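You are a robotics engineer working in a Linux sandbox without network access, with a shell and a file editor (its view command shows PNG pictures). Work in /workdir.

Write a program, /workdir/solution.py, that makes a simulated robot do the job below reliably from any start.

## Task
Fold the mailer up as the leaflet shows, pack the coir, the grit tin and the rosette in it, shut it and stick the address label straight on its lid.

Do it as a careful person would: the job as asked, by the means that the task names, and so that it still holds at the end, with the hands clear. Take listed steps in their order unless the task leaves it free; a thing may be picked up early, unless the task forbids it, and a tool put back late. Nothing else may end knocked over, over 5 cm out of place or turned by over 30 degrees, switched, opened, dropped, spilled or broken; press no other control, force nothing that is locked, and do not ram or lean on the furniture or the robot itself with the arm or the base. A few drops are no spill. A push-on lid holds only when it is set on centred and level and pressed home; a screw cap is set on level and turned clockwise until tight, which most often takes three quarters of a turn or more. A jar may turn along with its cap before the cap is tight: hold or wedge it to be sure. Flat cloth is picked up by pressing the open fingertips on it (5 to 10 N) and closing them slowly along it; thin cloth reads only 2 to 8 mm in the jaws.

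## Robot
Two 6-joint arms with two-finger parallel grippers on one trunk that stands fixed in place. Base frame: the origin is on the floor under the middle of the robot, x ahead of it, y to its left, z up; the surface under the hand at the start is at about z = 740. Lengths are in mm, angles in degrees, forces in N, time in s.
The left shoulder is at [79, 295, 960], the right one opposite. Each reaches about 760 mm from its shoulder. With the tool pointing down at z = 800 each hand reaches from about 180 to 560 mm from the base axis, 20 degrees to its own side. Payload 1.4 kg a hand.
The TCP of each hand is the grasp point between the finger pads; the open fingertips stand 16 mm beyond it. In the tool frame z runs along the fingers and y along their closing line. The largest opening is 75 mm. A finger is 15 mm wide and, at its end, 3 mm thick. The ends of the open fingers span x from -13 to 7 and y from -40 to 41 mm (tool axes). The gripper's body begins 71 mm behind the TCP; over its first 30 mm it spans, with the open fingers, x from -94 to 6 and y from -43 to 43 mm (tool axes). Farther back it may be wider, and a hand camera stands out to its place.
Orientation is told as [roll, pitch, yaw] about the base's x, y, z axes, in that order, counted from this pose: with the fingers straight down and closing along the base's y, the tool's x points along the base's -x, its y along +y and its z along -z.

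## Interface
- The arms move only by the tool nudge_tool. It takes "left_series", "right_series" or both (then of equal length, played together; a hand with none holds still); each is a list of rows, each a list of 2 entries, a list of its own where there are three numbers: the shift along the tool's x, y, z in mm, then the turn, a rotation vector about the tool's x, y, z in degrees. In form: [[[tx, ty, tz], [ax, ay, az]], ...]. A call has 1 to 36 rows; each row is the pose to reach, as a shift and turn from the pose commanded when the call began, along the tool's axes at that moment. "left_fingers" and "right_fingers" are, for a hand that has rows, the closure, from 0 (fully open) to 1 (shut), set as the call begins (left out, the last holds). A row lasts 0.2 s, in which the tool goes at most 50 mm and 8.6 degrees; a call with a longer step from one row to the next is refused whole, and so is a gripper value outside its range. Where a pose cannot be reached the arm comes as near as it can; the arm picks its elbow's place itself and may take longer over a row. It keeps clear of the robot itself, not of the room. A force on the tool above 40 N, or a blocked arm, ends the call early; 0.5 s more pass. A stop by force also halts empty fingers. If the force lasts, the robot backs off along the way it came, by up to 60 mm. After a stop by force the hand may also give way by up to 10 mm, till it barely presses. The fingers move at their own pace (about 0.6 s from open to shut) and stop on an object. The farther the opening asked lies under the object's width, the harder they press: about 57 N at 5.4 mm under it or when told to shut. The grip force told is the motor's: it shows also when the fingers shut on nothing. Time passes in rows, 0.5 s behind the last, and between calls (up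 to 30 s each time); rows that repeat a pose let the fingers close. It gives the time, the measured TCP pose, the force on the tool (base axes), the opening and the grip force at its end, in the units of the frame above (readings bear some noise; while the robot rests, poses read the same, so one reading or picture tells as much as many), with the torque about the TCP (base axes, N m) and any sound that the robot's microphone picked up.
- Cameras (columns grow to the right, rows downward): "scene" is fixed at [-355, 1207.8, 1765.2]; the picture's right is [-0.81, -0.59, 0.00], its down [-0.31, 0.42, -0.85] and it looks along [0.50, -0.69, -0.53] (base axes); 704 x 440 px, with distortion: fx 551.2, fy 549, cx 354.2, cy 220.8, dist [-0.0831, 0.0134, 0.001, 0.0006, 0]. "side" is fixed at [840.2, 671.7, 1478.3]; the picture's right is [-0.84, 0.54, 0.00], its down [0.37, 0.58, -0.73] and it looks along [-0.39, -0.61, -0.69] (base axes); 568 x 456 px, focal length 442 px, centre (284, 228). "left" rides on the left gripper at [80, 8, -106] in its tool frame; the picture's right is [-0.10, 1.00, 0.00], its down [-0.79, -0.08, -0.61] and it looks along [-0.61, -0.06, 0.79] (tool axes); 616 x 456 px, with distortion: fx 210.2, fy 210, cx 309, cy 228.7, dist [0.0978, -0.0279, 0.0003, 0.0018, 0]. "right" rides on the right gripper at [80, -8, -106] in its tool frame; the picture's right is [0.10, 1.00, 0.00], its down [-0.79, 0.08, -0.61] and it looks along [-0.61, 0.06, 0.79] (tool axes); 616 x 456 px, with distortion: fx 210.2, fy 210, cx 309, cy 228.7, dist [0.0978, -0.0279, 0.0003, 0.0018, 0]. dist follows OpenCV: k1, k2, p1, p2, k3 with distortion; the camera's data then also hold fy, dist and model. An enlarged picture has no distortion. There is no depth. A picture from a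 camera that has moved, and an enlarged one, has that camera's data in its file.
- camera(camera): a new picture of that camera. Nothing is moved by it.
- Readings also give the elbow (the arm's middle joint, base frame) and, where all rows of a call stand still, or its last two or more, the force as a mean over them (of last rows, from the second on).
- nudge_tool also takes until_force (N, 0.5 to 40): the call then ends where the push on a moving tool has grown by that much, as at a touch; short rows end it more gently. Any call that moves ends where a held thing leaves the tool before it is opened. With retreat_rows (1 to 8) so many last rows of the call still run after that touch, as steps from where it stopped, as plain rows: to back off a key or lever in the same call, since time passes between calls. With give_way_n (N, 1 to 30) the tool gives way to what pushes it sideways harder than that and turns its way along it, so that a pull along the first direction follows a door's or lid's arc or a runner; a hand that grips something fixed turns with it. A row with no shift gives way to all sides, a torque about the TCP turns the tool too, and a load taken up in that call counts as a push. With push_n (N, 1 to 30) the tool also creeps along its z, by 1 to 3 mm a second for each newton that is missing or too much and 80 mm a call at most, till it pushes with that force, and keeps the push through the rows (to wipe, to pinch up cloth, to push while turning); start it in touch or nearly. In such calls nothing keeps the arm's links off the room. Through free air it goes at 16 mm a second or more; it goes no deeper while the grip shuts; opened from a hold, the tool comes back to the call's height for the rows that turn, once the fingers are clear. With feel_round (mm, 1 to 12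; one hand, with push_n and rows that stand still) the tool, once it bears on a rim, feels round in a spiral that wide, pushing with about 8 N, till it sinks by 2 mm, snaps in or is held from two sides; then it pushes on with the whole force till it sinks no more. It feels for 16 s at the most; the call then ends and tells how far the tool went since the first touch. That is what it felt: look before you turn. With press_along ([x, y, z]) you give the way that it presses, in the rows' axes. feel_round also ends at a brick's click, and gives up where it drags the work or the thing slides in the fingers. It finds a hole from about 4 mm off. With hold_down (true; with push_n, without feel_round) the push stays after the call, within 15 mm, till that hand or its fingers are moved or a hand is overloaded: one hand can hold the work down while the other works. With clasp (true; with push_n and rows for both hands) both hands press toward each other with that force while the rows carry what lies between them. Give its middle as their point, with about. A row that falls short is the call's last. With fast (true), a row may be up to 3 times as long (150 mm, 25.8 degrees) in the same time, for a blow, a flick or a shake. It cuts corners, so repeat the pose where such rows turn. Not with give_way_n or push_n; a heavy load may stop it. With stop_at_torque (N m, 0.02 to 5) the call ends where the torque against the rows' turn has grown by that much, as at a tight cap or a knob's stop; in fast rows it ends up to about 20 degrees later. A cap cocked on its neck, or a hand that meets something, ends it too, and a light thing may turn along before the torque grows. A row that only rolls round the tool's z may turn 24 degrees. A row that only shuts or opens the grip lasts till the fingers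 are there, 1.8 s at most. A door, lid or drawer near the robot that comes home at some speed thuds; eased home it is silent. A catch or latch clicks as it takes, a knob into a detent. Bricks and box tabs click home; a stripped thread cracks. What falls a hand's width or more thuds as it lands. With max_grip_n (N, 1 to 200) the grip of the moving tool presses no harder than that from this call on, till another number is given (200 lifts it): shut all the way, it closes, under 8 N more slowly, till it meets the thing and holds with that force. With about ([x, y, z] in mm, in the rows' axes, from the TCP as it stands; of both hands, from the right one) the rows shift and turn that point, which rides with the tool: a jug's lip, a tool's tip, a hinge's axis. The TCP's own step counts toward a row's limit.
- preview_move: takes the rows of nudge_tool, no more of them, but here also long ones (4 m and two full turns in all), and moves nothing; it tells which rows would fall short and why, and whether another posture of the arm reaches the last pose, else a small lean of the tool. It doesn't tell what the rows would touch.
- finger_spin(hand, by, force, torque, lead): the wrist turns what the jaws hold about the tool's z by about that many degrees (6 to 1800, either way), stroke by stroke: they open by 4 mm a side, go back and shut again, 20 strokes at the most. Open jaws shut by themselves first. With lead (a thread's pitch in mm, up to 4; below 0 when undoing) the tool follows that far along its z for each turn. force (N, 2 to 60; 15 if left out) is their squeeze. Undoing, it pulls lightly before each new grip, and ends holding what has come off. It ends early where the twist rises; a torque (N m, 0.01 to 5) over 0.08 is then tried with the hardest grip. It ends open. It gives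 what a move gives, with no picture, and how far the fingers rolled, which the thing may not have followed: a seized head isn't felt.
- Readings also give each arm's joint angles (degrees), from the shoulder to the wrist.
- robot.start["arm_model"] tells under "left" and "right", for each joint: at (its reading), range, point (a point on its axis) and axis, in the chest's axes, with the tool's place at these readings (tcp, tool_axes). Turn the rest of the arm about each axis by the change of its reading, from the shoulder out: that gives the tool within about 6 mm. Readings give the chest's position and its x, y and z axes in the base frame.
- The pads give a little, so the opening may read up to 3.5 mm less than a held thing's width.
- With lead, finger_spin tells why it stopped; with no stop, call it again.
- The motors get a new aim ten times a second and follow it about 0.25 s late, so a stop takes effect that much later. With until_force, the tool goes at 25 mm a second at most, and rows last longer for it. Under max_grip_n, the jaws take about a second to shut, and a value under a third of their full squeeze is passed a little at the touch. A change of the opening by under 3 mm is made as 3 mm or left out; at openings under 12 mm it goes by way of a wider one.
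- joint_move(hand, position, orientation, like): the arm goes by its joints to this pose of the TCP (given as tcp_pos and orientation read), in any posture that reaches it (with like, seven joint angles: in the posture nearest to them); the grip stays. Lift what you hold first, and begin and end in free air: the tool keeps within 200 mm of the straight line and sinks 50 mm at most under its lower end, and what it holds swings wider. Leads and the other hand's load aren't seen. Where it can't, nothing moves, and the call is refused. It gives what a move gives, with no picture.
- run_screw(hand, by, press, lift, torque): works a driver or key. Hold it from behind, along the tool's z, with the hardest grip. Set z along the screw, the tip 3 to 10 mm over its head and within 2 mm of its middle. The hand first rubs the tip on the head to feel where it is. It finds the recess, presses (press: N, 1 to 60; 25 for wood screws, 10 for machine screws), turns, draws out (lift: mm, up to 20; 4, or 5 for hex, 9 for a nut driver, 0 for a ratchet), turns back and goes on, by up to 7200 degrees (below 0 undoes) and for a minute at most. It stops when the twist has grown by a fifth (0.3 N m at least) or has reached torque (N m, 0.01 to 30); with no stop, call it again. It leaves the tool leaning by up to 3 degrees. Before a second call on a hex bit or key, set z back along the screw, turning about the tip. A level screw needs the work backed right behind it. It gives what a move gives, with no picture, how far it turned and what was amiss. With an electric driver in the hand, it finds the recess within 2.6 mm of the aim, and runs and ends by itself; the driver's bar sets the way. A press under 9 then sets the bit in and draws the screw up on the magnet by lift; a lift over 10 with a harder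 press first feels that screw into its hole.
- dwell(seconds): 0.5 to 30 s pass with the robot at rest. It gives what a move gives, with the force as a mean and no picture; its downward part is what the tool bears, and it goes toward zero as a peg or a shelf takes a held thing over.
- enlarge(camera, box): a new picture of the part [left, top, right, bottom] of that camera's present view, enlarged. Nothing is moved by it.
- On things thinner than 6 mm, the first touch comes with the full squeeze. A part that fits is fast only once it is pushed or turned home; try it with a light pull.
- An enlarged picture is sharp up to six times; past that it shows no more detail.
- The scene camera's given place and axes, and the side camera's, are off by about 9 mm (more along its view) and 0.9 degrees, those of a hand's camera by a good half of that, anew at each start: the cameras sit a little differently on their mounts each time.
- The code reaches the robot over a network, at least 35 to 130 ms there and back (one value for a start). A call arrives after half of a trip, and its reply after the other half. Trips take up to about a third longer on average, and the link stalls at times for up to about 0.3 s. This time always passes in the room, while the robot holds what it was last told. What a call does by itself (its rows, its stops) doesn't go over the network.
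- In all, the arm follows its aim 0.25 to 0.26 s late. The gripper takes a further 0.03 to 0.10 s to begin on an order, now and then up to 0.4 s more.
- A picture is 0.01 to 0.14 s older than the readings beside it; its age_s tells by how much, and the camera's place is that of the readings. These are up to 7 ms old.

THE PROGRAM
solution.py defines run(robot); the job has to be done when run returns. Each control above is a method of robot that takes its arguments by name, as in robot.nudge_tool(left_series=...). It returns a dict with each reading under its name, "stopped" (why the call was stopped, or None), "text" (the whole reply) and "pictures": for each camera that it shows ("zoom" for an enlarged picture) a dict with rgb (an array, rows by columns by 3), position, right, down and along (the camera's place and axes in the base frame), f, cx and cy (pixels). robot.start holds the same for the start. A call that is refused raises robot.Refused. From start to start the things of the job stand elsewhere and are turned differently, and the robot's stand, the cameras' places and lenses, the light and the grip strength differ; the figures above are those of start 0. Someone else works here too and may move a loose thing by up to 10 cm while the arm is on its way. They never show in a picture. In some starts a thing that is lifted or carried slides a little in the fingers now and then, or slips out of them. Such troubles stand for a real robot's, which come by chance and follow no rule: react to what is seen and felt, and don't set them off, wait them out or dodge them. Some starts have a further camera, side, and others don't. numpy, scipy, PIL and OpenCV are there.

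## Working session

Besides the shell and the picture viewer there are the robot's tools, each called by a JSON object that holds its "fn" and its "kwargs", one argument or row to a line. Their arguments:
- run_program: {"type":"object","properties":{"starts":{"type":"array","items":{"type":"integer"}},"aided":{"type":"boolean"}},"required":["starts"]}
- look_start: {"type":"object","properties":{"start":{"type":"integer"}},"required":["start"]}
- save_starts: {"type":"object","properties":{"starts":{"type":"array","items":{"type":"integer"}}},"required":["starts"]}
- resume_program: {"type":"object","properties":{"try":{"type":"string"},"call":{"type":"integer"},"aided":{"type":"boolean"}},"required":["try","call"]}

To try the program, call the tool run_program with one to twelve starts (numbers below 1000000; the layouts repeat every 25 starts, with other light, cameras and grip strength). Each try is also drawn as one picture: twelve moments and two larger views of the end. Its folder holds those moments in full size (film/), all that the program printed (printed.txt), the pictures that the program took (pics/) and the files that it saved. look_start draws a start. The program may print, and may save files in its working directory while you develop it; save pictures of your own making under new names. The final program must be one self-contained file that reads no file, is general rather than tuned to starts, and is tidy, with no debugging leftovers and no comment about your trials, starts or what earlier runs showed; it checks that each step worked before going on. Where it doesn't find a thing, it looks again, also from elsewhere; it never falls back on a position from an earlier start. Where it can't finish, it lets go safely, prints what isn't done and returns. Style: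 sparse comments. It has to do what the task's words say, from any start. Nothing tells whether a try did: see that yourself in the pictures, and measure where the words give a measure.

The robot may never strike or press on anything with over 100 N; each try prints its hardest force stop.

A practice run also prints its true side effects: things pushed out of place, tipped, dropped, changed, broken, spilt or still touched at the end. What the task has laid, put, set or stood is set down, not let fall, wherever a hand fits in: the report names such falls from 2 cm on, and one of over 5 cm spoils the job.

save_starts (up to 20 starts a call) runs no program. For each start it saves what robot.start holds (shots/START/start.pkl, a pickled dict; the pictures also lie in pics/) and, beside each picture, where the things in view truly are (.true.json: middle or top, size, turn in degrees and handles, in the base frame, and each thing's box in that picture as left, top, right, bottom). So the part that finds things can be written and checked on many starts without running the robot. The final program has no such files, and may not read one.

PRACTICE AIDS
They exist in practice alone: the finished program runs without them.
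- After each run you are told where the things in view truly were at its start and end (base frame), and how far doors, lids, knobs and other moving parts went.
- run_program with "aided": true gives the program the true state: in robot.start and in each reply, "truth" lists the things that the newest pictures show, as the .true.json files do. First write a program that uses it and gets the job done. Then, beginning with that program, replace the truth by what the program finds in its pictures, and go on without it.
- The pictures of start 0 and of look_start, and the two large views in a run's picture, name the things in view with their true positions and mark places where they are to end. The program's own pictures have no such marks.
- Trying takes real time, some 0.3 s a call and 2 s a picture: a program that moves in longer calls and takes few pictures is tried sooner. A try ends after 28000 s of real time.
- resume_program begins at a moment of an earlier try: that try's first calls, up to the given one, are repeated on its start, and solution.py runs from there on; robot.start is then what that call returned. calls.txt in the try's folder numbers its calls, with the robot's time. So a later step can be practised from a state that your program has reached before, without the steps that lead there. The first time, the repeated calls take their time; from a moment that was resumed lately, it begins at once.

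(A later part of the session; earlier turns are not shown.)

```bash
cd /workdir && sed -n 229,446p job.py
```

```text
    B.expect(**{ear:85}); look(B,h,12,front=4,back=3,lid=3,**{h+'_front_ear':35 if end<0 else 2,h+'_back_ear':45 if end>0 else 5})
def fold_ears(B,h):
    for end,ear in ((1,' back ear'),(-1,' front ear')):
        for again in range(3):
            if B.box.A[h+ear]>=80: break
            if end<0 and h==B.first and (again or B.box.A['front']>89.5): set_front(B,h,85.5,2.6)
            fold_ear(B,h,end,again)
        need(B.box.A[h+ear]>=62,'the '+h+ear+' does not stay in')
    B.travel({h:B.place(h,(-40,140,150),lean(-15,15),-130)})
def set_front(B,h,angle,within):
    "The other hand turns the front wall. Past upright, its ears would jam on the table."
    o=OTHER[h]
    for _ in range(6):
        M=review(B,h,front=6,back=5,lid=4,**{h+'_front_ear':6,h+'_back_ear':6}); more=angle-B.box.A['front']
        if abs(more)<within: return M
        B.go({o:turned(B.cmd[o],M.o-64*M.R[:,0],M.R[:,1]*more)},rest=2); B.expect(front=angle)
    need(abs(more)<4,'the front wall does not stand upright')
def stand_back(B,h):
    "Pushes the back wall upright by the wing."
    for _ in range(3):
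        if B.box.A['back']>86: return
        M=B.place; lid=B.box.A['back']+B.box.A['lid']; P=lambda a,b: M(h,(64+a+66*cd(lid),b,70+66*sd(lid)),slant(40,0),(0,0,-1))
        B.travel({h:P(40,200)}); B.go({h:[P(45,125),P(-45,125),P(10,125),P(10,200)]},step=12); B.expect(back=89,lid=B.box.A['lid']+8); review(B,h,back=5,lid=6)
def side_pose(M,h,b,z,out=0,w=0,force=(0,0),finger=-1,ahead=-29,a=-12):
    "finger is -1 for the inner finger and 1 for the outer one."
    up=unit(vec(np.tan(np.radians(ahead)),sd(out),cd(out)))
    return lead(h,M(h,(a,b,z),up,pad=vec(0,finger*cd(out),-finger*sd(out))*(w/2+1e-3)),M.axes(h)@vec(0,*force),TIP)
def ears_grip(M,h,b,z,a=2): return side_pose(M,h,b,z,ahead=-34,a=a)
def hold_ears(B,h):
    "Pinches both ears where they meet, which keeps the front and back walls up."
    S=lambda M,*v: ears_grip(M,h,*v)
    M=approach(B,h,lambda M:S(M,130,110,-12),46,**{h+'_front_ear':5,h+'_back_ear':5})
    B.go({h:[S(M,106,90,-8),S(M,106,40),S(M,106,13)]},rest=1); B.settle(h)
    B.go({h:S(M,100,13)},{h:20},rest=1); B.settle(h); B.jaws(h,0)
    need(B.width(h)>1,'the ears were missed'); B.expect(**{h+'_front_ear':90,h+'_back_ear':90})
def let_go(B,h,width,out=0):
    B.jaws(h,width); B.sync(h); p,T=B.cmd[h]; B.leave(h,(p+B.place.axes(h)@(0,out,105),T))
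def raise_side(B,h,tilt=19):
    "The other hand tips the box, so that a finger gets under the side flap and stands it up."
    o=OTHER[h]; flat=B.cmd[o]; M=approach(B,h,lambda M:side_pose(M,h,235,165,30),0,tilt=2); S=lambda *a,**k: side_pose(M,h,*a,**k)
    def tipped(angle): return turned(flat,flat[0]+flat[1]@TIP,M.R@(SG[h]*angle,0,0))
    def P(angle,outer,out,r=60,gap=3,force=3):
        a=angle+outer; hinge=vec(-100+203*cd(angle),203*sd(angle))
        return S(*hinge+r*vec(cd(a),sd(a))+gap*vec(sd(a),-cd(a)),out,force=force*vec(-sd(a),cd(a)))
    B.go({h:S(262,180,35),o:tipped(tilt)},turn=3,rest=1)
    B.go({h:[S(270,135,50),S(260,82,58)]},rest=1); B.go({h:P(tilt,0,62,60,10,0)},step=12,rest=1)
    for v in [(tilt,20,56),(tilt*.6,40,52),(0,62,48),(0,88,45)]:
        B.go({h:P(*v),o:tipped(v[0])},step=8,turn=3,rest=1)
    B.go({h:S(110,105,42,0,(-3,0))},step=8,rest=1)
def roll(B,h):
    "Rolls the inner wall over the ears and squeezes it down."
    S=lambda *a: side_pose(B.place,h,*a); A=B.box.A; creased=A[h+' outer']>25 and A[h+' top']+A[h+' inner']>70
    if A[h+' outer']<=25:
        raise_side(B,h); B.go({h:S(104,110,42,75,(-3,0))},{h:75},step=8,rest=1); B.go({h:S(72,102,45,75,(-3,-2))},step=8)
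    else:
        approach(B,h,lambda M:side_pose(M,h,190,110,45,75,finger=1),75,tilt=2)
        B.go({h:[S(b,z,45,75,(force,0),1) for b,z,force in ((175,32,0),(128,42,-3),(105,50,-5))]},step=10,rest=1)
    if not creased: B.go({h:S(54,72,45,75,(0,-4))},step=8,rest=1)
    first=[(56,25,48,-5),(56,8,42,-4),(50,5,28,-2)] if creased else [(60,34,22,0),(52,18,17,0)]
    for w,out,z,force in first+[(46,0,15,0),(32,0,20,0),(18,0,28,0)]:
        B.insist({h:S(106,z,out,w,(force,0),1)},{h:w},rest=2)
def seat_pose(M,h,z,b=100): return side_pose(M,h,b,z,ahead=-43,a=32)
def stroke(B,h,force):
    "Squeezes the double wall shut and slides the fingers down it; gives how thick it was."
    S=lambda z: side_pose(B.place,h,100,z,ahead=-27,a=-8)
    B.go({h:S(37)},step=12,rest=1); B.settle(h,tries=1); B.jaws(h,0,6,max_grip_n=force); B.insist({h:S(8)},step=4,rest=1); width=B.width(h)
    B.sync(h); B.jaws(h,max(18,width+3),max_grip_n=200)
    return width
def palm(B,h,force,clicks):
    "Holds the double wall shut and presses on it with the palm."
    B.go({h:seat_pose(B.place,h,25)},step=12,rest=1); B.settle(h); B.jaws(h,0,6,max_grip_n=force)
    if B.width(h)<14:
        B.go({h:seat_pose(B.place,h,13)},step=4,rest=1)
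        for _ in range(2):
            if B.clicks<clicks: B.shift({h:[0*UP]*6},push_n=26,along=-UP)
    B.jaws(h,max(18,B.width(h)+3),max_grip_n=200); B.sync(h)
def seat(B,h,clicks):
    "Works the double wall till its tabs are heard to click into their slots; gives how thick it was."
    for firm,light in ((16,6),(10,9),(20,5),(7,12),(14,6),(18,9),(10,5)):
        width=stroke(B,h,firm)
        if B.clicks<clicks and 6<width<13: palm(B,h,light,clicks)
        if B.clicks>=clicks or not 6<width<26: break
    B.jaws(h,max(30,width+12)); B.leave(h,[lifted(B.cmd[h],35),side_pose(B.place,h,100,100)])
    return width
def side_grip(M,h,z): return side_pose(M,h,100,z,ahead=-30,a=0)
def hold_side(B,h):
    S=lambda M,z: side_grip(M,h,z)
    M=approach(B,h,lambda M:S(M,105),36,shift=5); B.go({h:S(M,85)},rest=1); B.settle(h); B.go({h:S(M,30)},rest=1); B.settle(h); B.jaws(h,0)
    need(B.width(h)>5,'the side wall was missed')
def side_poses(M,h): return [(h,side_pose(M,h,*v)) for v in ((235,165,30),(262,80,58),(160,57,62),(54,72,45,75),(100,92))]+[(h,seat_pose(M,h,14))]
def anchor(B,h,T):
    "Tows the box to T and presses it on the table there."
    for _ in range(3):
        if h in B.pressed: B.unhold(h,0*UP); B.feel(h,4)
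        tow(B,h,T); B.hold(h,18)
        if off(review(B,OTHER[h],shift=12,front=4,back=4,lid=4),T)<22: return
def first_ears(B):
    "Folds the ears on the free hand's side, which then holds them together."
    h=B.first; o=OTHER[h]; grips=lambda M:[ears_grip(M,h,*v) for v in ((100,13),(106,40),(106,90,-8))]
    T=spot(B,385,lambda M:ear_poses(M,h)+[(h,pose) for pose in grips(M.moved(-12))]+[(o,wall_pose(M,o,85))])
    anchor(B,o,T); set_front(B,h,85.5,2.6); fold_ears(B,h)
    if B.margin(h,*grips(B.place))<2: anchor(B,o,T)
    set_front(B,h,88,1.7); stand_back(B,h); hold_ears(B,h); B.unhold(o,0*UP); let_go(B,o,30,35)
def second_ears(B):
    h=B.first; o=OTHER[h]; review(B,o,0,front=12,back=8); need(min(B.box.A['front'],B.box.A['back'])>78,'the ears do not hold the walls up')
    tow(B,h,spot(B,385,lambda M:ear_poses(M,o)+side_poses(M,o)+[(h,ears_grip(M,h,100,13))])); review(B,o); fold_ears(B,o)
def lock_side(B,h):
    "Stands a side wall up and rolls its inner wall till the tabs click."
    clicks=B.clicks+2
    for _ in range(3):
        roll(B,h)
        if B.sabotage(h): B.jaws(h,30); B.leave(h,[lifted(B.cmd[h],35),side_pose(B.place,h,100,100)]); B.expect(**{h+'_outer':52,h+'_top':55,h+'_inner':57}); review(B,h,tilt=2,**{h+'_outer':16,h+'_top':6,h+'_inner':12}); continue  #D
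        width=seat(B,h,clicks)
        if B.clicks>=clicks: return B.expect(B.place,**{h+'_outer':90,h+'_top':88,h+'_inner':92})
        outer,top,inner=(52,55,57) if width>6 else (0,5,20)
        B.expect(**{h+'_outer':outer,h+'_top':top,h+'_inner':inner}); review(B,h,tilt=2,**{h+'_outer':16,h+'_top':6,h+'_inner':12})
    raise Failed('the '+h+' wall does not lock')
def first_side(B): lock_side(B,OTHER[B.first])
def second_side(B):
    h=B.first; o=OTHER[h]; hold_side(B,o)
    if holding(B,h): let_go(B,h,40); B.expect(**{h+'_front_ear':84,h+'_back_ear':80})
    review(B,h,0,**{h+'_front_ear':8,h+'_back_ear':8})
    tow(B,o,spot(B,385,lambda M:side_poses(M,h)+[(o,side_grip(M,o,30))])); lock_side(B,h)
def to_packing(B):
    "Sets the box down where the left hand can fetch the goods past its lid."
    h=B.first; o=OTHER[h]; B.travel({h:lookout(B.place,h)})
    y=np.clip(min([B.seen[name].o[1] for name in GOODS if B.seen[name].o[0]>420],default=400)-320,-35,10); T=Frame(402+y/4,y,0)
    if not holding(B,o): hold_side(B,o)
    B.travel({h:lookout(T,h)}); tow(B,o,T); let_go(B,o,40); review(B,o)
# For each of the goods: its widths, where in the box it lands and is slid to, and the hand's lean.
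GOODS={'coir':((44,64),-54,-54,20),'grit tin':((51,),16,6,14),'rosette':((43,),64,60,8)}
def grasp(place,side,tilt):
    "A hand that closes across side and leans toward it, with its pads about place."
    T=axes(-UP*cd(tilt)-side*sd(tilt),side)
    return place-T@vec(3,0,16)-side*12*sd(tilt)/cd(tilt),T
def aside_pose(M):
    "From here, the left hand's ways to the goods and to the box are both clear of the lid."
    return grasp(M.o+M.R@(-20,270,110),M.R[:,1],14)
def grasps(B,name,F):
    "The headings, leans and widths with which a thing may be taken, the best first."
    widths,_,_,least=GOODS[name]; turns=[(turn,widths[0],0) for turn in range(0,360,15)]; M=B.place
    if name=='coir': turns=[(F.yaw+90*k+off,widths[k%2],abs(off)) for k in range(4) for off in (0,-12,12) if not (off and k%2)]
    if F.tipped: turns=[(F.yaw+across+off,widths[0],abs(off)) for across in (90,270) for off in range(-30,31,15)]
    def worth(option):
        side,tilt,width,askew=option; poses=[grasp(F.o+UP*z,side,tilt) for z in (10,80)]; reach=B.margin(L,*poses)
        hand=np.concatenate([HAND@T.T+p for p,T in poses+[midway(L,aside_pose(M),poses[1],k)[0] for k in (.4,.7)]])
        lid=norm(np.maximum(abs((hand-M.o)@M.R-(85,0,150))-(25,154,70),0),1).min()
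        return min(reach,8)+reach/50+side[1]/4-(tilt-least)/3-(width-widths[0])/2+min(lid,32)/4.5-askew/4
    options=[(rv(UP*turn)[:,0],least+more,width,askew) for turn,width,askew in turns for more in range(0,25,6)]
    return [option[:3] for option in sorted(options,key=worth,reverse=True)]
def best_grasp(B,name,F):
    ranked=grasps(B,name,F)
    def fine(side,tilt,_):
        poses=[grasp(F.o+(-6,0,10),side,tilt),grasp(F.o+UP*80,side,tilt)]
        return B.margin(L,*poses)>14 or all(B.reaches(L,pose) for pose in poses)
    return next((option for option in ranked[:15] if fine(*option)),ranked[0])
def fetch(B,name):
    "Takes a thing off the board; gives the pose there, the hand's lean and the height of its grip."
    planned=[]
    def above(F):
        planned[:]=F.yaw,*best_grasp(B,name,F)
        return grasp(F.o+UP*80,*planned[1:3])
    F=close_in(B,L,name,above,75); yaw,side,tilt,width=planned
    if name=='coir' or F.tipped: side=rv(UP*np.clip((F.yaw-yaw+90)%180-90,-30,30))@side
    G=lambda z: grasp(F.o+UP*z,side,tilt)
    B.go({L:G(45)},{L:min(75,width+24)},rest=1); B.settle(L); B.go({L:G(16)},step=12,rest=1); B.settle(L,tries=1); B.feel(L,4); foot=B.tip(L)[2]-TABLE
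    need(foot<20,'a finger landed on the '+name)
    B.go({L:G(foot+4)},rest=1); B.jaws(L,0,6,max_grip_n=12); need(abs(B.width(L)-width)<(12 if F.tipped else 8),'the '+name+' was missed')
    need(B.go({L:[G(foot+20),G(75)]},step=15),'the '+name+' slipped')
    return G(foot+4),tilt,foot+4-(FOOT[name] if foot>6 else 0)
def aside(B): B.travel({L:aside_pose(B.place)},step=25)
def put(B,name,tilt,grip):
    "Sets the held thing down in the box, beside those that are there."
    _,land,b,least=GOODS[name]; askew=max(0,tilt-least-6); tilt-=askew; low=3+grip+20*sd(askew); P=lambda M,b,z: grasp(M.o+M.R@(0,b,z),M.R[:,1],tilt)
    aside(B); approach(B,L,lambda M:P(M,land,105),eye=R); B.settle(L); glance(B,L,3); M=B.place
    for dodge in (0,-6,6,-12):
        need(B.width(L)>30,'the '+name+' slipped'); B.go({L:[P(M,land+dodge,30),P(M,land+dodge,low+2)]},step=12,rest=1); high=B.tip(L)[2]-TABLE-low
        if high<8: break
        B.go({L:P(M,land+dodge,low+high+22)},rest=1)
    need(high<20,'the '+name+' did not go in'); B.go({L:P(M,b+dodge,low)},step=12,rest=1)
    B.jaws(L,min(75,B.width(L)+8),max_grip_n=200); B.go({L:[P(M,b+dodge+10*sd(tilt),25),P(M,b+30*sd(tilt),115)]},step=20)
def rise(B): B.go({L:lifted(B.cmd[L],max(0,860-B.cmd[L][0][2]))}); aside(B)
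def carry(B,name):
    "Takes one of the goods to the box, or else back to the board."
    aside(B); home,tilt,grip=fetch(B,name)
    try: put(B,name,tilt,grip)
    except Failed:
        if B.width(L)>30: rise(B); B.travel({L:lifted(home,70)},step=20); B.go({L:home},step=12,rest=1)
        raise
def unpacked(B):
    "The goods whose colour is not seen at their place in the box."
    M=approach(B,L,lambda M:M(L,(-15,20,135),lean(-15,5)),0); cam=B.shot(L).view(B.err)
    for name in GOODS: B.judge_thing(name,spy(cam,name,3,M,90),cam)  #D
    def there(name,blob):
        X=((cam.on(blob,TABLE+24)-M.o)@M.R)[:,:2]; a,b=X.mean(0)
        return abs(a)<55 and abs(b-GOODS[name][2])<35 and 400<cv2.contourArea(cv2.convexHull(X.astype(np.float32)))<6000
    return [name for name in GOODS if not any(there(name,blob) for blob in blobs(cam,name)) and not spy(cam,name,3,M,90)]
def astray(B,name):
    "Whether a thing that is not seen at its place in the box has still to be packed."
    try: scout(B,L,name)
    except Failed: return name not in B.packed
    return (abs(B.place.local(L,B.seen[name].o)[:2])>(64,100)).any()
def pack(B):
    "Carries the goods to the box till all of them are seen in it."
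    left=list(GOODS)
    for _ in range(5):
        try:
            # A hand that has to lean far needs the board cleared first.
            for name in sorted(left,key=lambda name:grasps(B,name,B.seen[name])[0][1]>33):
                carry(B,name); B.packed.add(name)
        except Failed as trouble:
            print(trouble)  #D
            B.jaws(L,min(75,B.width(L)+12),max_grip_n=200); rise(B)
        left=[name for name in unpacked(B) if astray(B,name)]
        if not left: return
    raise Failed('not packed: '+', '.join(left))
def lid_angle(B): return B.box.A['back']+B.box.A['lid']-90
def on_lid(lid,u,v=0):
```

```bash
cd /workdir && cat eye.py bot.py
```

```text
from bot import *
VIEWS=[((-20,120,130),(-10,10),-90),((30,130,110),(-5,20),0),((-40,130,110),(-35,10),-45),((20,120,120),(-25,15),-160),((70,130,130),(-4,5),-60),((-50,130,120),(-5,38),-90)]
def parked(h): return vec(300,SG[h]*300,930),DOWN
def park(B,*hands,jaws=None):
    B.go({h:lifted(B.cmd[h],max(0,890-B.cmd[h][0][2])) for h in hands},step=35)
    B.travel({h:parked(h) for h in hands},jaws)
def seen(found): return found[2]>40 and found[1]>.27*found[2]
def fit_blank(cam,blank):
    "The blank as a badly known camera sees it."
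    spread=about(blank,cam.o,8,3); best=fit(cam,blank,spread)
    for u,v in [(1,0),(-1,0),(0,1),(0,-1),(1,1),(-1,-1),(1,-1),(-1,1)]:
        if best[1]>max(30,.36*best[2]): break
        best=max(best,fit(cam,moved(blank,spread[:,3:]@(cam.R@(u,v,0))*1.2),spread),key=lambda f:f[1])
    return best
def find_blank(B):
    cams=[B.shot(h).view(B.err) for h in SG]+[Cam(B.call('camera',camera='scene')['pictures']['scene'])]
    found=[(fit(cam,guess,about(guess,cam.o,8,2)),guess) for cam in cams for guess in blank_guesses(cam)]
    best,guess=max(found,key=lambda f:f[0][1])
    print('blank',guess.o,best[1:])  #D
    return guess if seen(best) else None
def survey(B):
    "Finds the flat blank and learns from pictures of it how far the arms' readings are off."
    park(B,L,R,jaws={L:75,R:75}); tips=[t for h in SG for t in tip_sight(B.shot(h),B.width(h))]
    for attempt in range(4):
        blank=find_blank(B)
        if blank is None:
            B.travel({h:(vec(260+40*attempt,SG[h]*(150+30*attempt),980),DOWN) for h in SG}); continue
        W=Frame(np.clip(blank.o[0],350,400),np.clip(blank.o[1],-30,50),0); sights=[]
        for i in range(len(VIEWS)):
            views={L:VIEWS[i],R:VIEWS[i-2]}
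            B.travel({h:W(h,tip,lean(*up),cam) for h,(tip,up,cam) in views.items()},{L:0,R:0})
            for h in SG:
                shot=B.shot(h); tips+=tip_sight(shot,0); found=fit_blank(shot.view(B.err),blank)
                print(h,i,'%.0f/%d'%found[1:],end=' ')  #D
                if seen(found): sights.append(sight(shot,found[0]))
            if sights: blank=B.recalibrate(sights,tips,blank)
        good={h:sum(s.h==h and e<4 for (s,_,_),e in zip(sights,B.misfit)) for h in SG}
        print(good,B.misfit)  #D
        if min(good.values())>3 and sum(good.values())>=len(sights)-1: return blank
        B.err={h:np.zeros(18) for h in SG}; B.sync(L,R); park(B,L,R)
    raise Failed('the blank was not found')
def lookout(M,h):
    p,T=Frame(*M.o[:2],np.clip(M.yaw*SG[h],-8,16)*SG[h])(h,(-55,215,170),lean(-8,20))
    return p+(max(0,14-off_trunk(p,T)),0,0),T
def search(cam,box,tilt,loose):
    "Tries places all around the one where the mailer was."
    guesses=[moved(box,np.r_[x,y,0,0,0,turn,np.zeros(len(NAMES)-1)]) for x in range(-110,111,22) for y in range(-110,111,22) for turn in (-20,-10,0,10,20) if x*x+y*y<125**2]
    rough=[fit(cam,guess,about(guess,guess.o,10,4)[:,[0,1,5]],(7,3.5)) for guess in guesses]
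    return max((follow(cam,f[0],5,tilt,**loose) for f in sorted(rough,key=lambda f:.2*f[2]-f[1])[:4]),key=lambda f:f[1])
def look(B,h,shift=8,tilt=0,**loose):
    "Updates the model of the mailer from a hand's picture, if need be from elsewhere."
    if not tilt: B.expect(B.place)
    for attempt in range(3):
        cam=B.shot(h).view(B.err); box,share=follow(cam,B.box,shift,tilt,**loose)
        B.judge(h,cam,shift,tilt,loose,box,share)  #D
        if share<.3:
            other,better=search(cam,B.box,tilt,loose)
            if better>share+.03: box,share=other,better
        if share>=.27:
            B.box=box
            return B.place
        B.go({h:lifted(B.cmd[h],max(0,900-B.cmd[h][0][2]))}); B.travel({h:lifted(lookout(B.place.moved(-25*attempt),h),25*attempt)})
    raise Failed('the mailer is not to be seen as it should be')
def glance(B,h,shift,**loose):
    "A look from a hand that is at work; tells whether the mailer was seen about as expected."
    cam=B.shot(h).view(B.err); box,share=follow(cam,B.box,shift,**loose)
    B.judge(h,cam,shift,0,loose,box,share)  #D
    if share>=.25: B.box=box
    return share>=.25
def approach(B,h,pose,jaws=None,eye=None,step=35,**spread):
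    "Goes to a pose by the mailer and looks, till the mailer is seen to stay put."
    for _ in range(4):
        goal=pose(B.place); B.travel({h:goal},None if jaws is None else {h:jaws},step); M=look(B,eye or h,**spread)
        if norm(pose(M)[0]-B.cmd[h][0])<25: return M
    raise Failed('the mailer does not stay put')
def review(B,h,jaws=None,**spread): return approach(B,h,lambda M:lookout(M,h),jaws,**spread)
ROOM=Frame(0,0,0)
FOOT={'coir':9,'grit tin':9,'rosette':9,'label':75}
def spy(cam,name,foot,near=None,within=135):
    "The thing's place in this picture, or None. A rosette that has slipped may lie on its side."
    for tipped in (False,True) if near and name=='rosette' else (False,):
        found=[(misfit,v) for misfit,v in find(cam,name,TABLE+foot,tipped) if misfit<(4.5 if name=='rosette' else 2.4)]
        if near: found=[(misfit+norm(v[:2]-near.o[:2])/80,v) for misfit,v in found if norm(v[:2]-near.o[:2])<within]
        if found: return Frame(*min(found,key=lambda f:f[0])[1],tipped)
    return None
def scout(B,h,*names):
    "Looks over a hand's side of the table, from one place after another, till the things are found."
    missing=list(names)
    for x,y,pitch in ((390,390,20),(280,390,-8),(440,300,10),(370,490,25),(330,380,0),(430,260,25),(270,270,-8),(460,420,30),(260,480,-8)):
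        B.travel({h:ROOM(h,(x,min(y,-B.wall-110) if h==R else y,195),lean(-pitch,0))},{h:0}); cam=B.shot(h).view(B.err)
        if h==R and B.wall<-850: B.wall=table_end(cam)
        for name in list(missing):
            place=spy(cam,name,FOOT[name],B.seen.get(name),300)
            B.judge_thing(name,place,cam)  #D
            if place: B.seen[name]=place; missing.remove(name)
        if not missing: return
    raise Failed('not found: '+', '.join(missing))
def close_in(B,h,name,pose,jaws):
    "Goes to a pose by a thing and looks from there, till the thing is seen to stay put."
    for _ in range(5):
        was=B.seen[name]; B.travel({h:pose(was)},{h:jaws}); cam=B.shot(h).view(B.err); place=spy(cam,name,FOOT[name],was)
        B.judge_thing(name,place,cam)  #D
        if place is None: B.go({h:lifted(B.cmd[h],max(0,900-B.cmd[h][0][2]))}); scout(B,h,name); continue
        B.seen[name]=place
        if norm(place.o-was.o)<25: return place
    raise Failed('the '+name+' does not stay put')
def obstacles(B):
    "The feeder, the board and the goods as blocks: each one's place, half length, half width and height."
    row=B.seen['rosette'].o-B.seen['coir'].o; board=Frame(*B.seen['grit tin'].o[:2],np.degrees(np.arctan2(row[1],row[0])))
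    return [(B.seen['label'].moved(38),(60,59,77)),(board,(130,50,9)),(board,(110,32,42))]
from see import *
import re
JOINTS=[0,1,3,4,5,6]
def lean(ahead=0,out=0):
    "Direction from fingertip to wrist for a lean away from the robot and outward."
    return unit([np.tan(np.radians(ahead)),np.tan(np.radians(out)),1])
def slant(rise,around): return vec(cd(rise)*sd(around),cd(rise)*cd(around),sd(rise))
def heading(c):
    "The camera's side of the hand: 0 is outward, -90 is toward the robot."
    return vec(sd(c),cd(c),0)
class Frame:
    "A place on the table. Each hand sees it mirrored: a runs away from the robot and b outward."
    def __init__(s,x,y,yaw,tipped=False):
        s.o=vec(x,y,TABLE); s.yaw=yaw; s.R=rv((0,0,yaw)); s.tipped=tipped
    def axes(s,h): return s.R*(1,SG[h],1)
    def __call__(s,h,tip,up=UP,cam=-90,at=TIP,pad=None):
        A=s.axes(h); T=axes(-A@up,A@(heading(cam) if np.isscalar(cam) else vec(*cam))); p=s.o+A@vec(*tip)-T@at
        if pad is not None: p=p-T[:,1]*np.sign(T[:,1]@A@vec(*pad))*norm(pad)
        return p,T
    def local(s,h,X): return s.axes(h).T@(X-s.o)
    def moved(s,a=0,b=0,turn=0): return Frame(*(s.o+s.R@(a,b,0))[:2],s.yaw+turn)
def reading(r,h):
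    T=Rotation.from_euler('xyz',r[h+'_orientation'],degrees=True).as_matrix()@DOWN
    return vec(*r[h+'_tcp_pos']),T,vec(*r[h+'_joint angles'])[JOINTS]
class Shot:
    "A hand's picture, with the camera's place in the tool's axes."
    def __init__(s,h,picture,r):
        s.h=h; s.cam=Cam(picture); p,T,s.q=reading(r,h); s.mount=T.T@(s.cam.o-p),T.T@s.cam.R
    def place(s,err):
        p,T=true_pose(s.h,s.q,err)
        return p+T@(s.mount[0]+err[12:15]),T@rv(err[15:])@s.mount[1]
    def view(s,err):
        s.cam.o,s.cam.R=s.place(err[s.h])
        return s.cam
def calibrate(sights,tips,blank):
    "Both arms' errors and the blank's place, from where each picture shows the blank and the fingertips."
    def unpack(z): return {L:z[:18]*SPREAD,R:z[18:36]*SPREAD},Mailer(blank.o+(*z[36:38]*30,0),rv(UP*z[38]*5)@blank.R)
    def misfit(z):
        err,box=unpack(z); out=[]
        for shot,o,Q in sights:
            o1,Q1=shot.place(err[shot.h]); d=np.r_[(box.o+box.R@(o+160*Q[:,2])-o1-160*Q1[:,2])/.9,np.degrees(cv2.Rodrigues(box.R@Q@Q1.T)[0][:,0])/.22]
            out+=list(d/np.sqrt(1+norm(d)/4))
        for shot,rays,points in tips:
            e=err[shot.h]; d=(points-shot.mount[0]-e[12:15])@rv(e[15:])@shot.mount[1]; d=(d[:,:2]/d[:,2:]-rays).ravel()*300
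            out+=list(d/np.sqrt(1+norm(d)/4))
        return np.r_[out,z]
    best=least_squares(misfit,np.zeros(39),method='lm',ftol=1e-4)
    return *unpack(best.x),norm(best.fun[:6*len(sights)].reshape(-1,6),1)
def sight(shot,box):
    return shot,box.R.T@(shot.cam.o-box.o),box.R.T@shot.cam.R
def tip_sight(shot,width):
    points=vec((6.2,-2-width/2,16),(6.2,2+width/2,16)) if width>10 else vec((5.9,0,16))
    cam=shot.cam; found=fingertips(cam,cam.px((points-shot.mount[0])@shot.mount[1]@cam.R.T+cam.o))
    return [] if found is None else [(shot,(cam.ray(found)@cam.R)[:,:2],points)]
class Failed(Exception):
    "A step did not work."
def need(fine,trouble):
    if not fine: raise Failed(trouble)
def lifted(pose,z): return pose[0]+UP*z,pose[1]
def drawn(pose,back): return pose[0]-pose[1][:,2]*back,pose[1]
def turned(pose,pivot,turn): return pivot+rv(turn)@(pose[0]-pivot),rv(turn)@pose[1]
def carried(pose,M,T): return T.o+T.R@M.R.T@(pose[0]-M.o),T.R@M.R.T@pose[1]
def midway(h,start,goal,k):
    "Poses part of the way to goal: on the straight line, and where turning the joints evenly leads."
    P,_,T=fk(h,ik(h,*start)[0]*(1-k)+ik(h,*goal)[0]*k)
    return (start[0]+(goal[0]-start[0])*k,T),(P[6],T)
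def paced(start,poses):
    "The poses, each within a row's longest step of the one before."
    out=[start]
    for p,T in poses:
        p0,T0=out[-1]; turn=logR(T0.T@T)
        out.append((p0+(p-p0)*49/max(49,norm(p-p0)),T0@rv(turn*8.4/max(8.4,norm(turn)))))
    return out[1:]
def block(*spans): return np.stack(np.meshgrid(*[np.linspace(a,b,int(b-a)//22+2) for a,b in spans]),-1).reshape(-1,3)
# The hand's fingers, body, camera and wrist, in the tool's axes.
HAND=np.concatenate([block((-26,7),(-8,8),(-10,16)),block((-55,7),(-22,22),(-52,-33)),block((-97,5),(-42,42),(-87,-58)),block((70,100),(-23,23),(-125,-95)),block((-110,-14),(-30,30),(-200,-140))])
def off_trunk(p,T):
    P=HAND@T.T+p
    return np.maximum(P[:,0]-np.minimum(162,155-.18*(P[:,2]-900)),abs(P[:,1])-420).min()
class Bot:
    "The two arms, commanded and read in true poses."
    def __init__(s,robot):
        s.robot=robot; s.last=robot.start; s.err={h:np.zeros(18) for h in SG}; s.cmd={}; s.pressed={}; s.stop=None; s.row=0; s.misfit=[]; s.clicks=0
        s.box=None; s.seen={}; s.things=[]; s.wall=-900; s.first=None; s.packed=set(); s.slew=0
        s.sync(L,R)
    def call(s,name,**kw):
        r=getattr(s.robot,name)(**kw)
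        if 'left_tcp_pos' in r: s.last=r
        s.clicks+=sum(line.count('click') for line in r['text'].split('\n') if line.startswith('heard'))
        return r
    def pose(s,h):
        p,T,q=reading(s.last,h); P,_,T0=fk(h,q); p1,T1=true_pose(h,q,s.err[h])
        return p+p1-P[6],T1@T0.T@T
    def tip(s,h,at=TIP):
        p,T=s.pose(h)
        return p+T@at
    def force(s,h): return vec(*s.last.get(h+'_mean force',s.last[h+'_wrist_force']))
    def width(s,h): return s.last[h+'_grip_width']
    def margin(s,h,*poses):
        "Roughly the degrees by which the poses keep off the joints' ends, the trunk and the wall."
        read=[read_pose(h,pose,s.err[h],1) for pose in poses]
        return min(min(ik(h,*pose)[1],off_trunk(*pose)/2+1,s.off_wall(h,pose)/2) for pose in read)
    def eased(s,h,pose,spare=6):
        "A pose close to this one that keeps off the joints' ends and the trunk."
        p,T=pose
        for _ in range(3):
            p=p+(max(0,spare+2-off_trunk(p,T)),0,0); q=ik(h,*read_pose(h,(p,T),s.err[h]))[0]
            T=true_pose(h,np.clip(q,LIMITS[:,0]+spare,LIMITS[:,1]-spare),s.err[h])[1]
        return p,T
    def off_wall(s,h,pose):
        return fk(h,ik(h,*pose)[0])[0][:,1].min()-s.wall-55 if h==R and pose[0][1]<-150 else 99
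    def sync(s,*hands):
        for h in hands: s.cmd[h]=s.pose(h)
    def recalibrate(s,sights,tips,blank):
        s.err,blank,s.misfit=calibrate(sights,tips,blank); s.sync(L,R)
        return blank
    def level(s,h): s.cmd[h]=np.r_[s.cmd[h][0][:2],s.pose(h)[0][2]],s.cmd[h][1]
    def send(s,rows,jaws=None,along=None,**options):
        "Plays poses; tells whether all of them were played."
        for i in range(0,len(next(iter(rows.values()))),36):
            args=dict(options)
            for h in rows:
                p0,T0=read_pose(h,s.cmd[h],s.err[h]); poses=paced((p0,T0),[read_pose(h,row,s.err[h]) for row in rows[h][i:i+36]])
                args[h+'_series']=[[(T0.T@(p-p0)).round(3).tolist(),logR(T0.T@T).round(3).tolist()] for p,T in poses]
                if jaws and h in jaws: args[h+'_fingers']=max(0,1-jaws[h]/75)
                if along is not None: args['press_along']=(s.cmd[h][1].T@unit(along)).round(4).tolist()
                s.cmd[h]=rows[h][i:i+36][-1]
            r=s.call('nudge_tool',**args); s.stop=r['stopped'] or ('out of reach' if 'out of reach' in r['text'] else None)
            if s.stop:
                s.sync(*rows); s.row=i+int((re.findall(r'row (\d+)',r['text']) or [1])[0])
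                return False
        return True
    def insist(s,ways,jaws=None,**options):
        "A move that goes on when card gives way between the fingers."
        for _ in range(3):
            if s.go(ways,jaws,**options) or 'left the tool' not in s.stop: break
    def go(s,ways,jaws=None,step=25,turn=6,rest=0,**options):
        "Moves the hands together through their poses, passing over those that are out of reach."
        ways={h:[s.cmd[h]]+(w if isinstance(w,list) else [w]) for h,w in ways.items()}; rows={h:[] for h in ways}; leg=[]
        for k in range(1,max(map(len,ways.values()))):
            legs={h:(w[min(k-1,len(w)-1)],w[min(k,len(w)-1)]) for h,w in ways.items()}
            n=1+int(max(max(norm(b[0]-a[0])/step,norm(logR(a[1].T@b[1]))/turn) for a,b in legs.values())); leg+=[k]*n
            for h,(a,b) in legs.items():
                d=logR(a[1].T@b[1]); rows[h]+=[(a[0]+(b[0]-a[0])*i/n,a[1]@rv(d*i/n)) for i in range(1,n+1)]
        if s.send({h:w+w[-1:]*rest for h,w in rows.items()},jaws,**options): return True
        k=leg[min(s.row,len(leg))-1]
        return s.stop=='out of reach' and k<leg[-1] and s.go({h:w[k+1:] or w[-1:] for h,w in ways.items()},jaws,step,turn,rest,**options)
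    def leave(s,h,way,**options):
        "A move that has to take a hand clear of the card."
        s.go({h:way},**options); end=way[-1] if isinstance(way,list) else way
        need(norm(s.pose(h)[0]-end[0])<40,'the '+h+' hand did not get clear')
    def travel(s,goals,jaws=None,step=35):
        "Nearly straight moves in free air on which the wrists turn as their joints do."
        def between(h,k):
            straight,by_joints=midway(h,s.cmd[h],goals[h],k)
            return straight if s.margin(h,straight)>3 else by_joints
        for _ in range(2):
            if s.go({h:[between(h,k) for k in (.25,.5,.75)]+[goals[h]] for h in goals},jaws,step,7.6,1): return s.settle(*goals,tries=1,tol=7)
            if s.stop!='out of reach' and 'left the tool' not in s.stop: break
        need(all(norm(s.cmd[h][0]-p)<15 for h,(p,_) in goals.items()),'a hand did not get through: '+s.stop)
    def reaches(s,h,pose):
        p0,T0=read_pose(h,s.cmd[h],s.err[h]); q0,q1=ik(h,p0,T0)[0],ik(h,*read_pose(h,pose,s.err[h]))[0]
        rows=[fk(h,q0+(q1-q0)*k) for k in (.25,.5,.75,1)]
        text=s.call('preview_move',**{h+'_series':[[(T0.T@(P[6]-p0)).tolist(),logR(T0.T@T).tolist()] for P,_,T in rows]})['text']
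        return 'row 4' not in text
    def shift(s,ways,jaws=None,**options):
        return s.send({h:[(s.cmd[h][0]+d,s.cmd[h][1]) for d in ds] for h,ds in ways.items()},jaws,**options)
    def jaws(s,h,width,rows=2,**options): return s.shift({h:[0*UP]*rows},{h:width},**options)
    def settle(s,*hands,tries=2,tol=1.2):
        "Takes out what a hand in free air stands off its command."
        goal=dict(s.cmd)
        for _ in range(tries):
            off={h:goal[h][0]-s.pose(h)[0] for h in hands}
            if max(map(norm,off.values()))<tol: break
            if not s.shift({h:[d*min(.8,12/(norm(d)+1e-9))]*2 for h,d in off.items()}): return
        s.cmd.update(goal)
    def turn(s,h,axis,angle,at,step=3,**options):
        p,T=s.cmd[h]; n=int(abs(angle)/step)+1
        return s.send({h:[turned((p,T),p+T@at,axis*angle*min(1,i/n)) for i in range(1,n+2)]},**options)
    def feel(s,h,force=8):
        "Lowers the hand till it stands on something."
        for rows in (5,3,3,3,3,3):
            z=s.tip(h)[2]; s.shift({h:[0*UP]*rows},push_n=force,along=-UP)
            if z-s.tip(h)[2]<1 or s.force(h)[2]>force+1: break
        s.level(h)
    def hold(s,h,force=22):
        s.feel(h); s.pressed[h]=0*UP; more=force-8
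        for _ in range(3):
            d=give(h,s.pose(h),-UP*more,TIP); n=int(norm(d)/8)+1; s.pressed[h]=s.pressed[h]+d
            s.shift({h:[d*min(1,i/n) for i in range(1,n+2)]}); more=force+2-s.force(h)[2]
            if more<5: break
    def unhold(s,h,away=50*UP):
        d=-s.pressed.pop(h,0*UP); s.shift({h:[d/2,d,d]+[d+away*i/3 for i in (1,2,3,3)]}); s.sync(h)
    @property
    def place(s): return Frame(*s.box.o[:2],np.degrees(np.arctan2(-s.box.R[0,1],s.box.R[1,1])))
    def expect(s,place=None,**angles):
        "Tells the model of the mailer what has been done to it."
        if place: s.box=Mailer(place.o,place.R,s.box.A)
        s.box.A.update({n.replace('_',' '):a for n,a in angles.items()})
    def shot(s,h):
        r=s.call('camera',camera=h)
        return Shot(h,r['pictures'][h],s.last)
def give(h,pose,force,at):
    "How far the command has to lead for a fingertip to push with this force."
    P,A,T=fk(h,ik(h,*pose)[0]); J=np.cross(A,(P[6]+T@at-P[:6])/1000).T
    return 1000*J@(J.T@force/STIFFNESS)
def lead(h,pose,force,at=EDGE): return pose[0]+give(h,pose,force,at),pose[1]
```

```bash
cd /workdir && cat sg | head -40; ls runs | tail -60; cat dev.py | head -120
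```

```text
#!/bin/bash
# sg run_start from [to]
sed -n "/== $2/,/== ${3:-zzz}/p" /workdir/runs/$(ls /workdir/runs | grep "^$1\$")/log.txt | sed 's/(1 is at the shoulder)//; s/(the readings are from after.*//; s/; the commanded pose is now.*//; s/the force on the tool passed its limit/FORCE/; s/stopped in row/row/' | cut -c1-${W:-170}
179_start50
179_start52
179_start54
179_start55
179_start56
179_start57
179_start59
179_start62
179_start66
179_start70
179_start72
179_start74
180_start51
180_start53
180_start60
180_start61
180_start65
180_start67
180_start68
180_start69
180_start71
180_start77
180_start82
180_start87
181_start28
181_start36
181_start40
181_start42
181_start75
181_start79
181_start80
181_start81
181_start84
181_start85
181_start95
181_start99
182_start101
182_start102
182_start106
182_start108
182_start109
182_start110
182_start113
182_start114
182_start116
182_start123
182_start124
182_start79
183_start1000
183_start1001
183_start1002
183_start1003
183_start1004
183_start1005
183_start1006
183_start1007
183_start1008
183_start1009
183_start1010
183_start1011
import sys, pickle, glob, os, traceback
from bot import *
from PIL import Image
np.set_printoptions(precision=1,suppress=True,linewidth=200)
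FULL={'front':'front wall','back':'back wall','lid':'lid','tuck':'tuck flap'}
for k in SG: FULL.update({k+' '+a:k+' '+b for a,b in [('front ear',)*2,('back ear',)*2,('wing','lid wing'),('outer','outer wall'),('top','wall top'),('inner','inner wall')]})
def extra(r): return [l for l in r['text'].split('\n') if l and not l.startswith(('left_','right_','chest','time_s','left joints','right joints','head pan'))]
def short(n): return n if ' ' not in n else n[0].upper()+(''.join(w[0] for w in n.split()[1:]) if 'ear' in n else n.split()[1][:3])
def true_things(th,X=lambda p:p):
    def rim(c,yaw,a,b,z): return [X(vec(*c[:2],0)+rv(UP*yaw)@(u*a/2,v*b/2,740+z)) for u in np.linspace(-1,1,9) for v in np.linspace(-1,1,9) if max(abs(u),abs(v))==1]
    t=th['address label']; P=rim(t['centre']+rv(UP*(t['yaw']+90))[:,0]*37.7,t['yaw'],120,118,77)
    t=th['grit tin']; P+=rim(t['centre'],t['yaw'],100,260,9)+rim(t['centre'],t['yaw'],60,215,42)
    return np.array(P)
SABOTAGE=(); SABOTAGE_LID={113:1,123:2}
class Dev(Bot):
    n=0; clicks=0; gauge=None; seen={}; done='second_side'
    def __init__(s,robot):
        s.th={}; s.note(robot.start); super().__init__(robot)
    def note(s,r):
        for t in r.get('truth',[]): s.th[t['name']]=t
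        if r.get('truth'):
            s.fresh={t['name'] for t in r['truth']}
            if 'mailer' not in s.fresh and 'mailer' in s.th:
                Q,t=Mailer((0,0,0),np.eye(3),s.angles()).panels(); A,Bq=[],[]
                for n in ('front','back','left outer','right outer','lid'):
                    if 'mailer '+FULL[n] in s.fresh:
                        P=np.array(PARTS[n][3]); i=NAMES.index(n); A.append(complex(*(Q[i]@(*(P.min(0)+P.max(0))/2,0)+t[i])[:2])); Bq.append(complex(*s.th['mailer '+FULL[n]]['centre'][:2]))
                if len(A)>1 and np.std(A)>25:
                    A,Bq=np.array(A),np.array(Bq); k=((Bq-Bq.mean())*np.conj(A-A.mean())).sum(); k/=abs(k); c=Bq.mean()-k*A.mean()
                    s.th['mailer']=dict(s.th['mailer'],centre=[c.real,c.imag,741],yaw=np.degrees(np.angle(k))-90,tilt=0)
    def call(s,name,**kw):
        s.n+=1; r=super().call(name,**kw); s.note(r)
        if name=='preview_move': return r
        f=sys._getframe(1)
        while f.f_back and f.f_code.co_filename.endswith(('bot.py','dev.py')): via=f.f_code.co_name; f=f.f_back
        notes=[e[:6]+'..'+e[e.find('(row'):][:90] if 'out of reach' in e else e[:110] for e in extra(r) if 'stops so far' not in e and (name not in ('camera','enlarge') or 'heard' in e)]
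        hands=[h for h in SG if h+'_series' in kw]
        if hands or notes:
            T=s.truth() if s.gauge else Frame(380,0,0); out='%d %s:%d %s'%(s.n,f.f_code.co_name,f.f_lineno,via[:4])
            for h in hands: out+=' %s %d %d %d F %d %d %d w%.3g'%(h[0].upper(),*T.local(h,s.tip(h)).round(),*(T.axes(h).T@s.force(h)).round(),round(s.width(h),1))
            if s.gauge:
                if not hasattr(s,'told'): s.told={}
                now=s.angles()|{'x':T.o[0],'y':T.o[1],'yaw':T.yaw,'tilt':s.th['mailer']['tilt']}
                for n,a in now.items():
                    if abs(a-s.told.get(n,0))>=2: s.told[n]=a; out+=' %s=%.0f'%(short(n),a)
            t=s.th.get('address label')
            if t and 'address label' in s.fresh and s.gauge and f.f_code.co_name in ('peel','stick','press','dab'):
                F=s.seen['label'] if f.f_code.co_name=='peel' else T; now='lab %d %d %d r%.0f t%.0f %s'%(*F.local(L,s.X(t['centre'])),t['yaw']+90-F.yaw,t['tilt'],t.get('foot_top_z',''))
                if now!=getattr(s,'lab',''): s.lab=now; out+=' '+now
            print(out,*['!! '+e for e in notes])
        return r
    def judge(s,h,cam,shift,tilt,loose,box,share):
        true=s.model() if s.gauge else box; f=sys._getframe(2)
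        while f.f_code.co_filename.endswith('eye.py'): f=f.f_back
        os.makedirs('looks',exist_ok=True); pickle.dump((h,cam.rgb,cam.o,cam.R,cam.f,cam.c,cam.dist,s.box,shift,tilt,loose,true,[n for n,f in FULL.items() if 'mailer '+f in s.fresh]),open('looks/%03d.pkl'%s.n,'wb'))
        print('%d %s:%d LOOK %s q%.2f err %d %d r%.1f t%.0f'%(s.n,f.f_code.co_name,f.f_lineno,h[0].upper(),share,*(true.R.T@(box.o-true.o))[:2].round(),logR(true.R.T@box.R)[2],norm(logR(true.R.T@box.R)[:2])),' '.join('%s=%.0f/%.0f%s'%(short(n),box.A[n],true.A[n],'' if 'mailer '+FULL[n] in s.fresh else '?') for n in NAMES[1:] if loose.get(n.replace(' ','_'),0)>3 or abs(box.A[n]-true.A[n])>6 and 'mailer '+FULL[n] in s.fresh))
    def judge_thing(s,name,place,cam):
        t=s.th.get('address label' if name=='label' else name); os.makedirs('looks',exist_ok=True); pickle.dump((name,cam.rgb,cam.o,cam.R,cam.f,cam.c,cam.dist,t and s.X(t['centre'])),open('looks/%03d%s.pkl'%(s.n,name[0]),'wb'))
        if place is None or t is None: return print(s.n,'SPY',name,place and place.o[:2])
        print(s.n,'SPY',name,'err',(place.o-s.X(t['centre']))[:2].round(1),'r%.1f'%((place.yaw-t['yaw']-90*(name=='label')-logR(s.gauge[0])[2]+90)%180-90) if name in ('coir','label') else '',t['centre'],t['tilt'])
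    def sabotage(s,h):
        k=int(os.getcwd().split('start')[-1]); hit=k%25 in SABOTAGE and h==s.first and not hasattr(s,'spoilt')
        if hit: s.spoilt=1; print('SABOTAGE')
        return hit
    def sabotage_lid(s):
        k=int(os.getcwd().split('start')[-1]); s.lids=getattr(s,'lids',0)+1
        return SABOTAGE_LID.get(k)==s.lids
    def true_things(s):
        import t1
        here=os.getcwd(); os.chdir('/workdir'); th=t1.things(int(here.split('start')[-1])%25); os.chdir(here)
        return true_things(th,s.X)
    def set_gauge(s,box):
        if 'mailer' not in s.th: return
        m=s.th['mailer']; Q=box.R@rv((0,0,-m['yaw']-90)); s.gauge=Q,box.o-Q@(*m['centre'][:2],740); print('gauge',box.o[:2]-m['centre'][:2],logR(Q)[2].round(1))
    def X(s,p): return s.gauge[0]@p+s.gauge[1] if s.gauge else vec(*p)
    def truth(s):
        m=s.th['mailer']; return Frame(*s.X(m['centre'])[:2],m['yaw']+90+logR(s.gauge[0])[2])
    def angles(s): return {n:s.th['mailer '+f]['now'] for n,f in FULL.items() if 'mailer '+f in s.th}
    def st(s,M,tag,h,*names,at=TIP,side=None):
        if 'mailer' not in s.th: return print(tag,h[0],M.local(h,s.tip(h,at)).round(),'F',s.force(h).round(),'w%.0f'%s.width(h))
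        T=s.truth(); d=M.R.T@(T.o-M.o); full=lambda n:'mailer '+FULL.get(n,FULL.get((side or h)+' '+n))
        A=' '.join('%s=%s'%(''.join(w[0] for w in n.split()) if ' ' in n else n[:3],'%.0f'%s.th[full(n)]['now'] if full(n) in s.fresh else '?') for n in names)
        print(tag,h[0],M.local(h,s.tip(h,at)).round().astype(int),'F',(M.axes(h).T@s.force(h)).round().astype(int),'w%.0f'%s.width(h),A,'M %.0f %.0f r%.0f t%.0f'%(*d[:2],T.yaw-M.yaw,s.th['mailer']['tilt']))
    def all(s): print('  ALL',' | '.join(f"{n} {a:.0f}" for n,a in s.angles().items() if abs(a)>2),'| M',s.truth().o[:2],'%.0f'%s.truth().yaw)
    def pic(s,cam,name=None):
        p=s.call('camera',camera=cam)['pictures'][cam]
        if name: Image.fromarray(p['rgb']).save(name+'.png')
        return p
    def zoom(s,cam,X,w,name):
        if not hasattr(s,'cams'): s.cams={}
        if cam not in s.cams: s.cams[cam]=Cam(s.pic(cam))
        c=s.cams[cam].px(X); H,W=s.cams[cam].rgb.shape[:2]; h=w*H/W; x=np.clip(c[0],w,W-w); y=np.clip(c[1],h,H-h)
        Image.fromarray(s.call('enlarge',camera=cam,box=[int(x-w),int(y-h),int(x+w),int(y+h)])['pictures']['zoom']['rgb']).save(name+'.png')
    def model(s):
        T=s.truth(); m=s.th['mailer']; box=Mailer(T.o,T.R,s.angles())
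        if m['tilt'] or any(s.th.get(k,{'centre':[0,0,0]})['centre'][2]>746 for k in ('mailer','mailer front wall') if k in s.fresh and s.th[k].get('now',0)<3):
            def off(v):
                b=Mailer(T.o+v[:3],T.R@rv(v[3:]),box.A); Q,t=b.panels(); out=[]
                for n,f in [('base',0),*FULL.items()]:
                    k='mailer '+f if f else 'mailer'
                    if k in s.fresh and n.split()[-1] in ('base','front','back','outer','inner','top'):
                        P=np.array(PARTS[n][3]); i=NAMES.index(n); out+=list(Q[i]@(*(P.min(0)+P.max(0))/2,0)+t[i]-s.X(s.th[k]['centre']))
                return np.r_[out,v*.05]
            v=least_squares(off,np.zeros(6)).x; box=Mailer(T.o+v[:3],T.R@rv(v[3:]),box.A)
        return box
    def keep(s,h,tag):
        shot=s.shot(h); pickle.dump((shot.h,shot.cam.rgb,*shot.place(s.err[h]),s.model(),[n for n,f in FULL.items() if 'mailer '+f in s.fresh]),open('/workdir/keep/%s_%s.pkl'%(os.getcwd().split('/')[-1][:3]+'%d'%s.last['time_s'],tag),'wb'))
    def keep_label(s,h,tag):
        cam=s.shot(h).view(s.err); Image.fromarray(cam.rgb).save(tag+'.png'); t=s.th['address label']
        pickle.dump((cam.rgb,cam.o,cam.R,cam.f,cam.c,cam.dist,s.pose(R),s.slew,s.box,s.model(),s.X(t['centre']),t),open('/workdir/keep/label_%s_%s.pkl'%(os.getcwd().split('/')[-1][:3],tag),'wb'))
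    def __getstate__(s): return {k:v for k,v in s.__dict__.items() if k!='robot'}
def key(r): return '/workdir/ck/%.1f_%.1f_%.1f.pkl'%(r['time_s'],*r['left_tcp_pos'][:2])
def mark(B,stage):
    B.stage=stage; os.makedirs('/workdir/ck',exist_ok=True); pickle.dump(B,open(key(B.last),'wb')); print('== %s /%d t=%.0f'%(stage,B.n,B.last['time_s']))
def begin(robot):
    sys.stdout=open('log.txt','w',buffering=1)
    if robot.start['time_s']==0: B=Dev(robot); B.stage=None; return B
    now=vec(robot.start['time_s'],*robot.start['left_tcp_pos'][:2]); far=lambda f: round(norm((vec(*map(float,f.split('/')[-1][:-4].split('_')))-now)*(.5,1,1)),2)
    fs=[f for f in glob.glob('/workdir/ck/*.pkl') if far(f)<3]
    if not fs:
```

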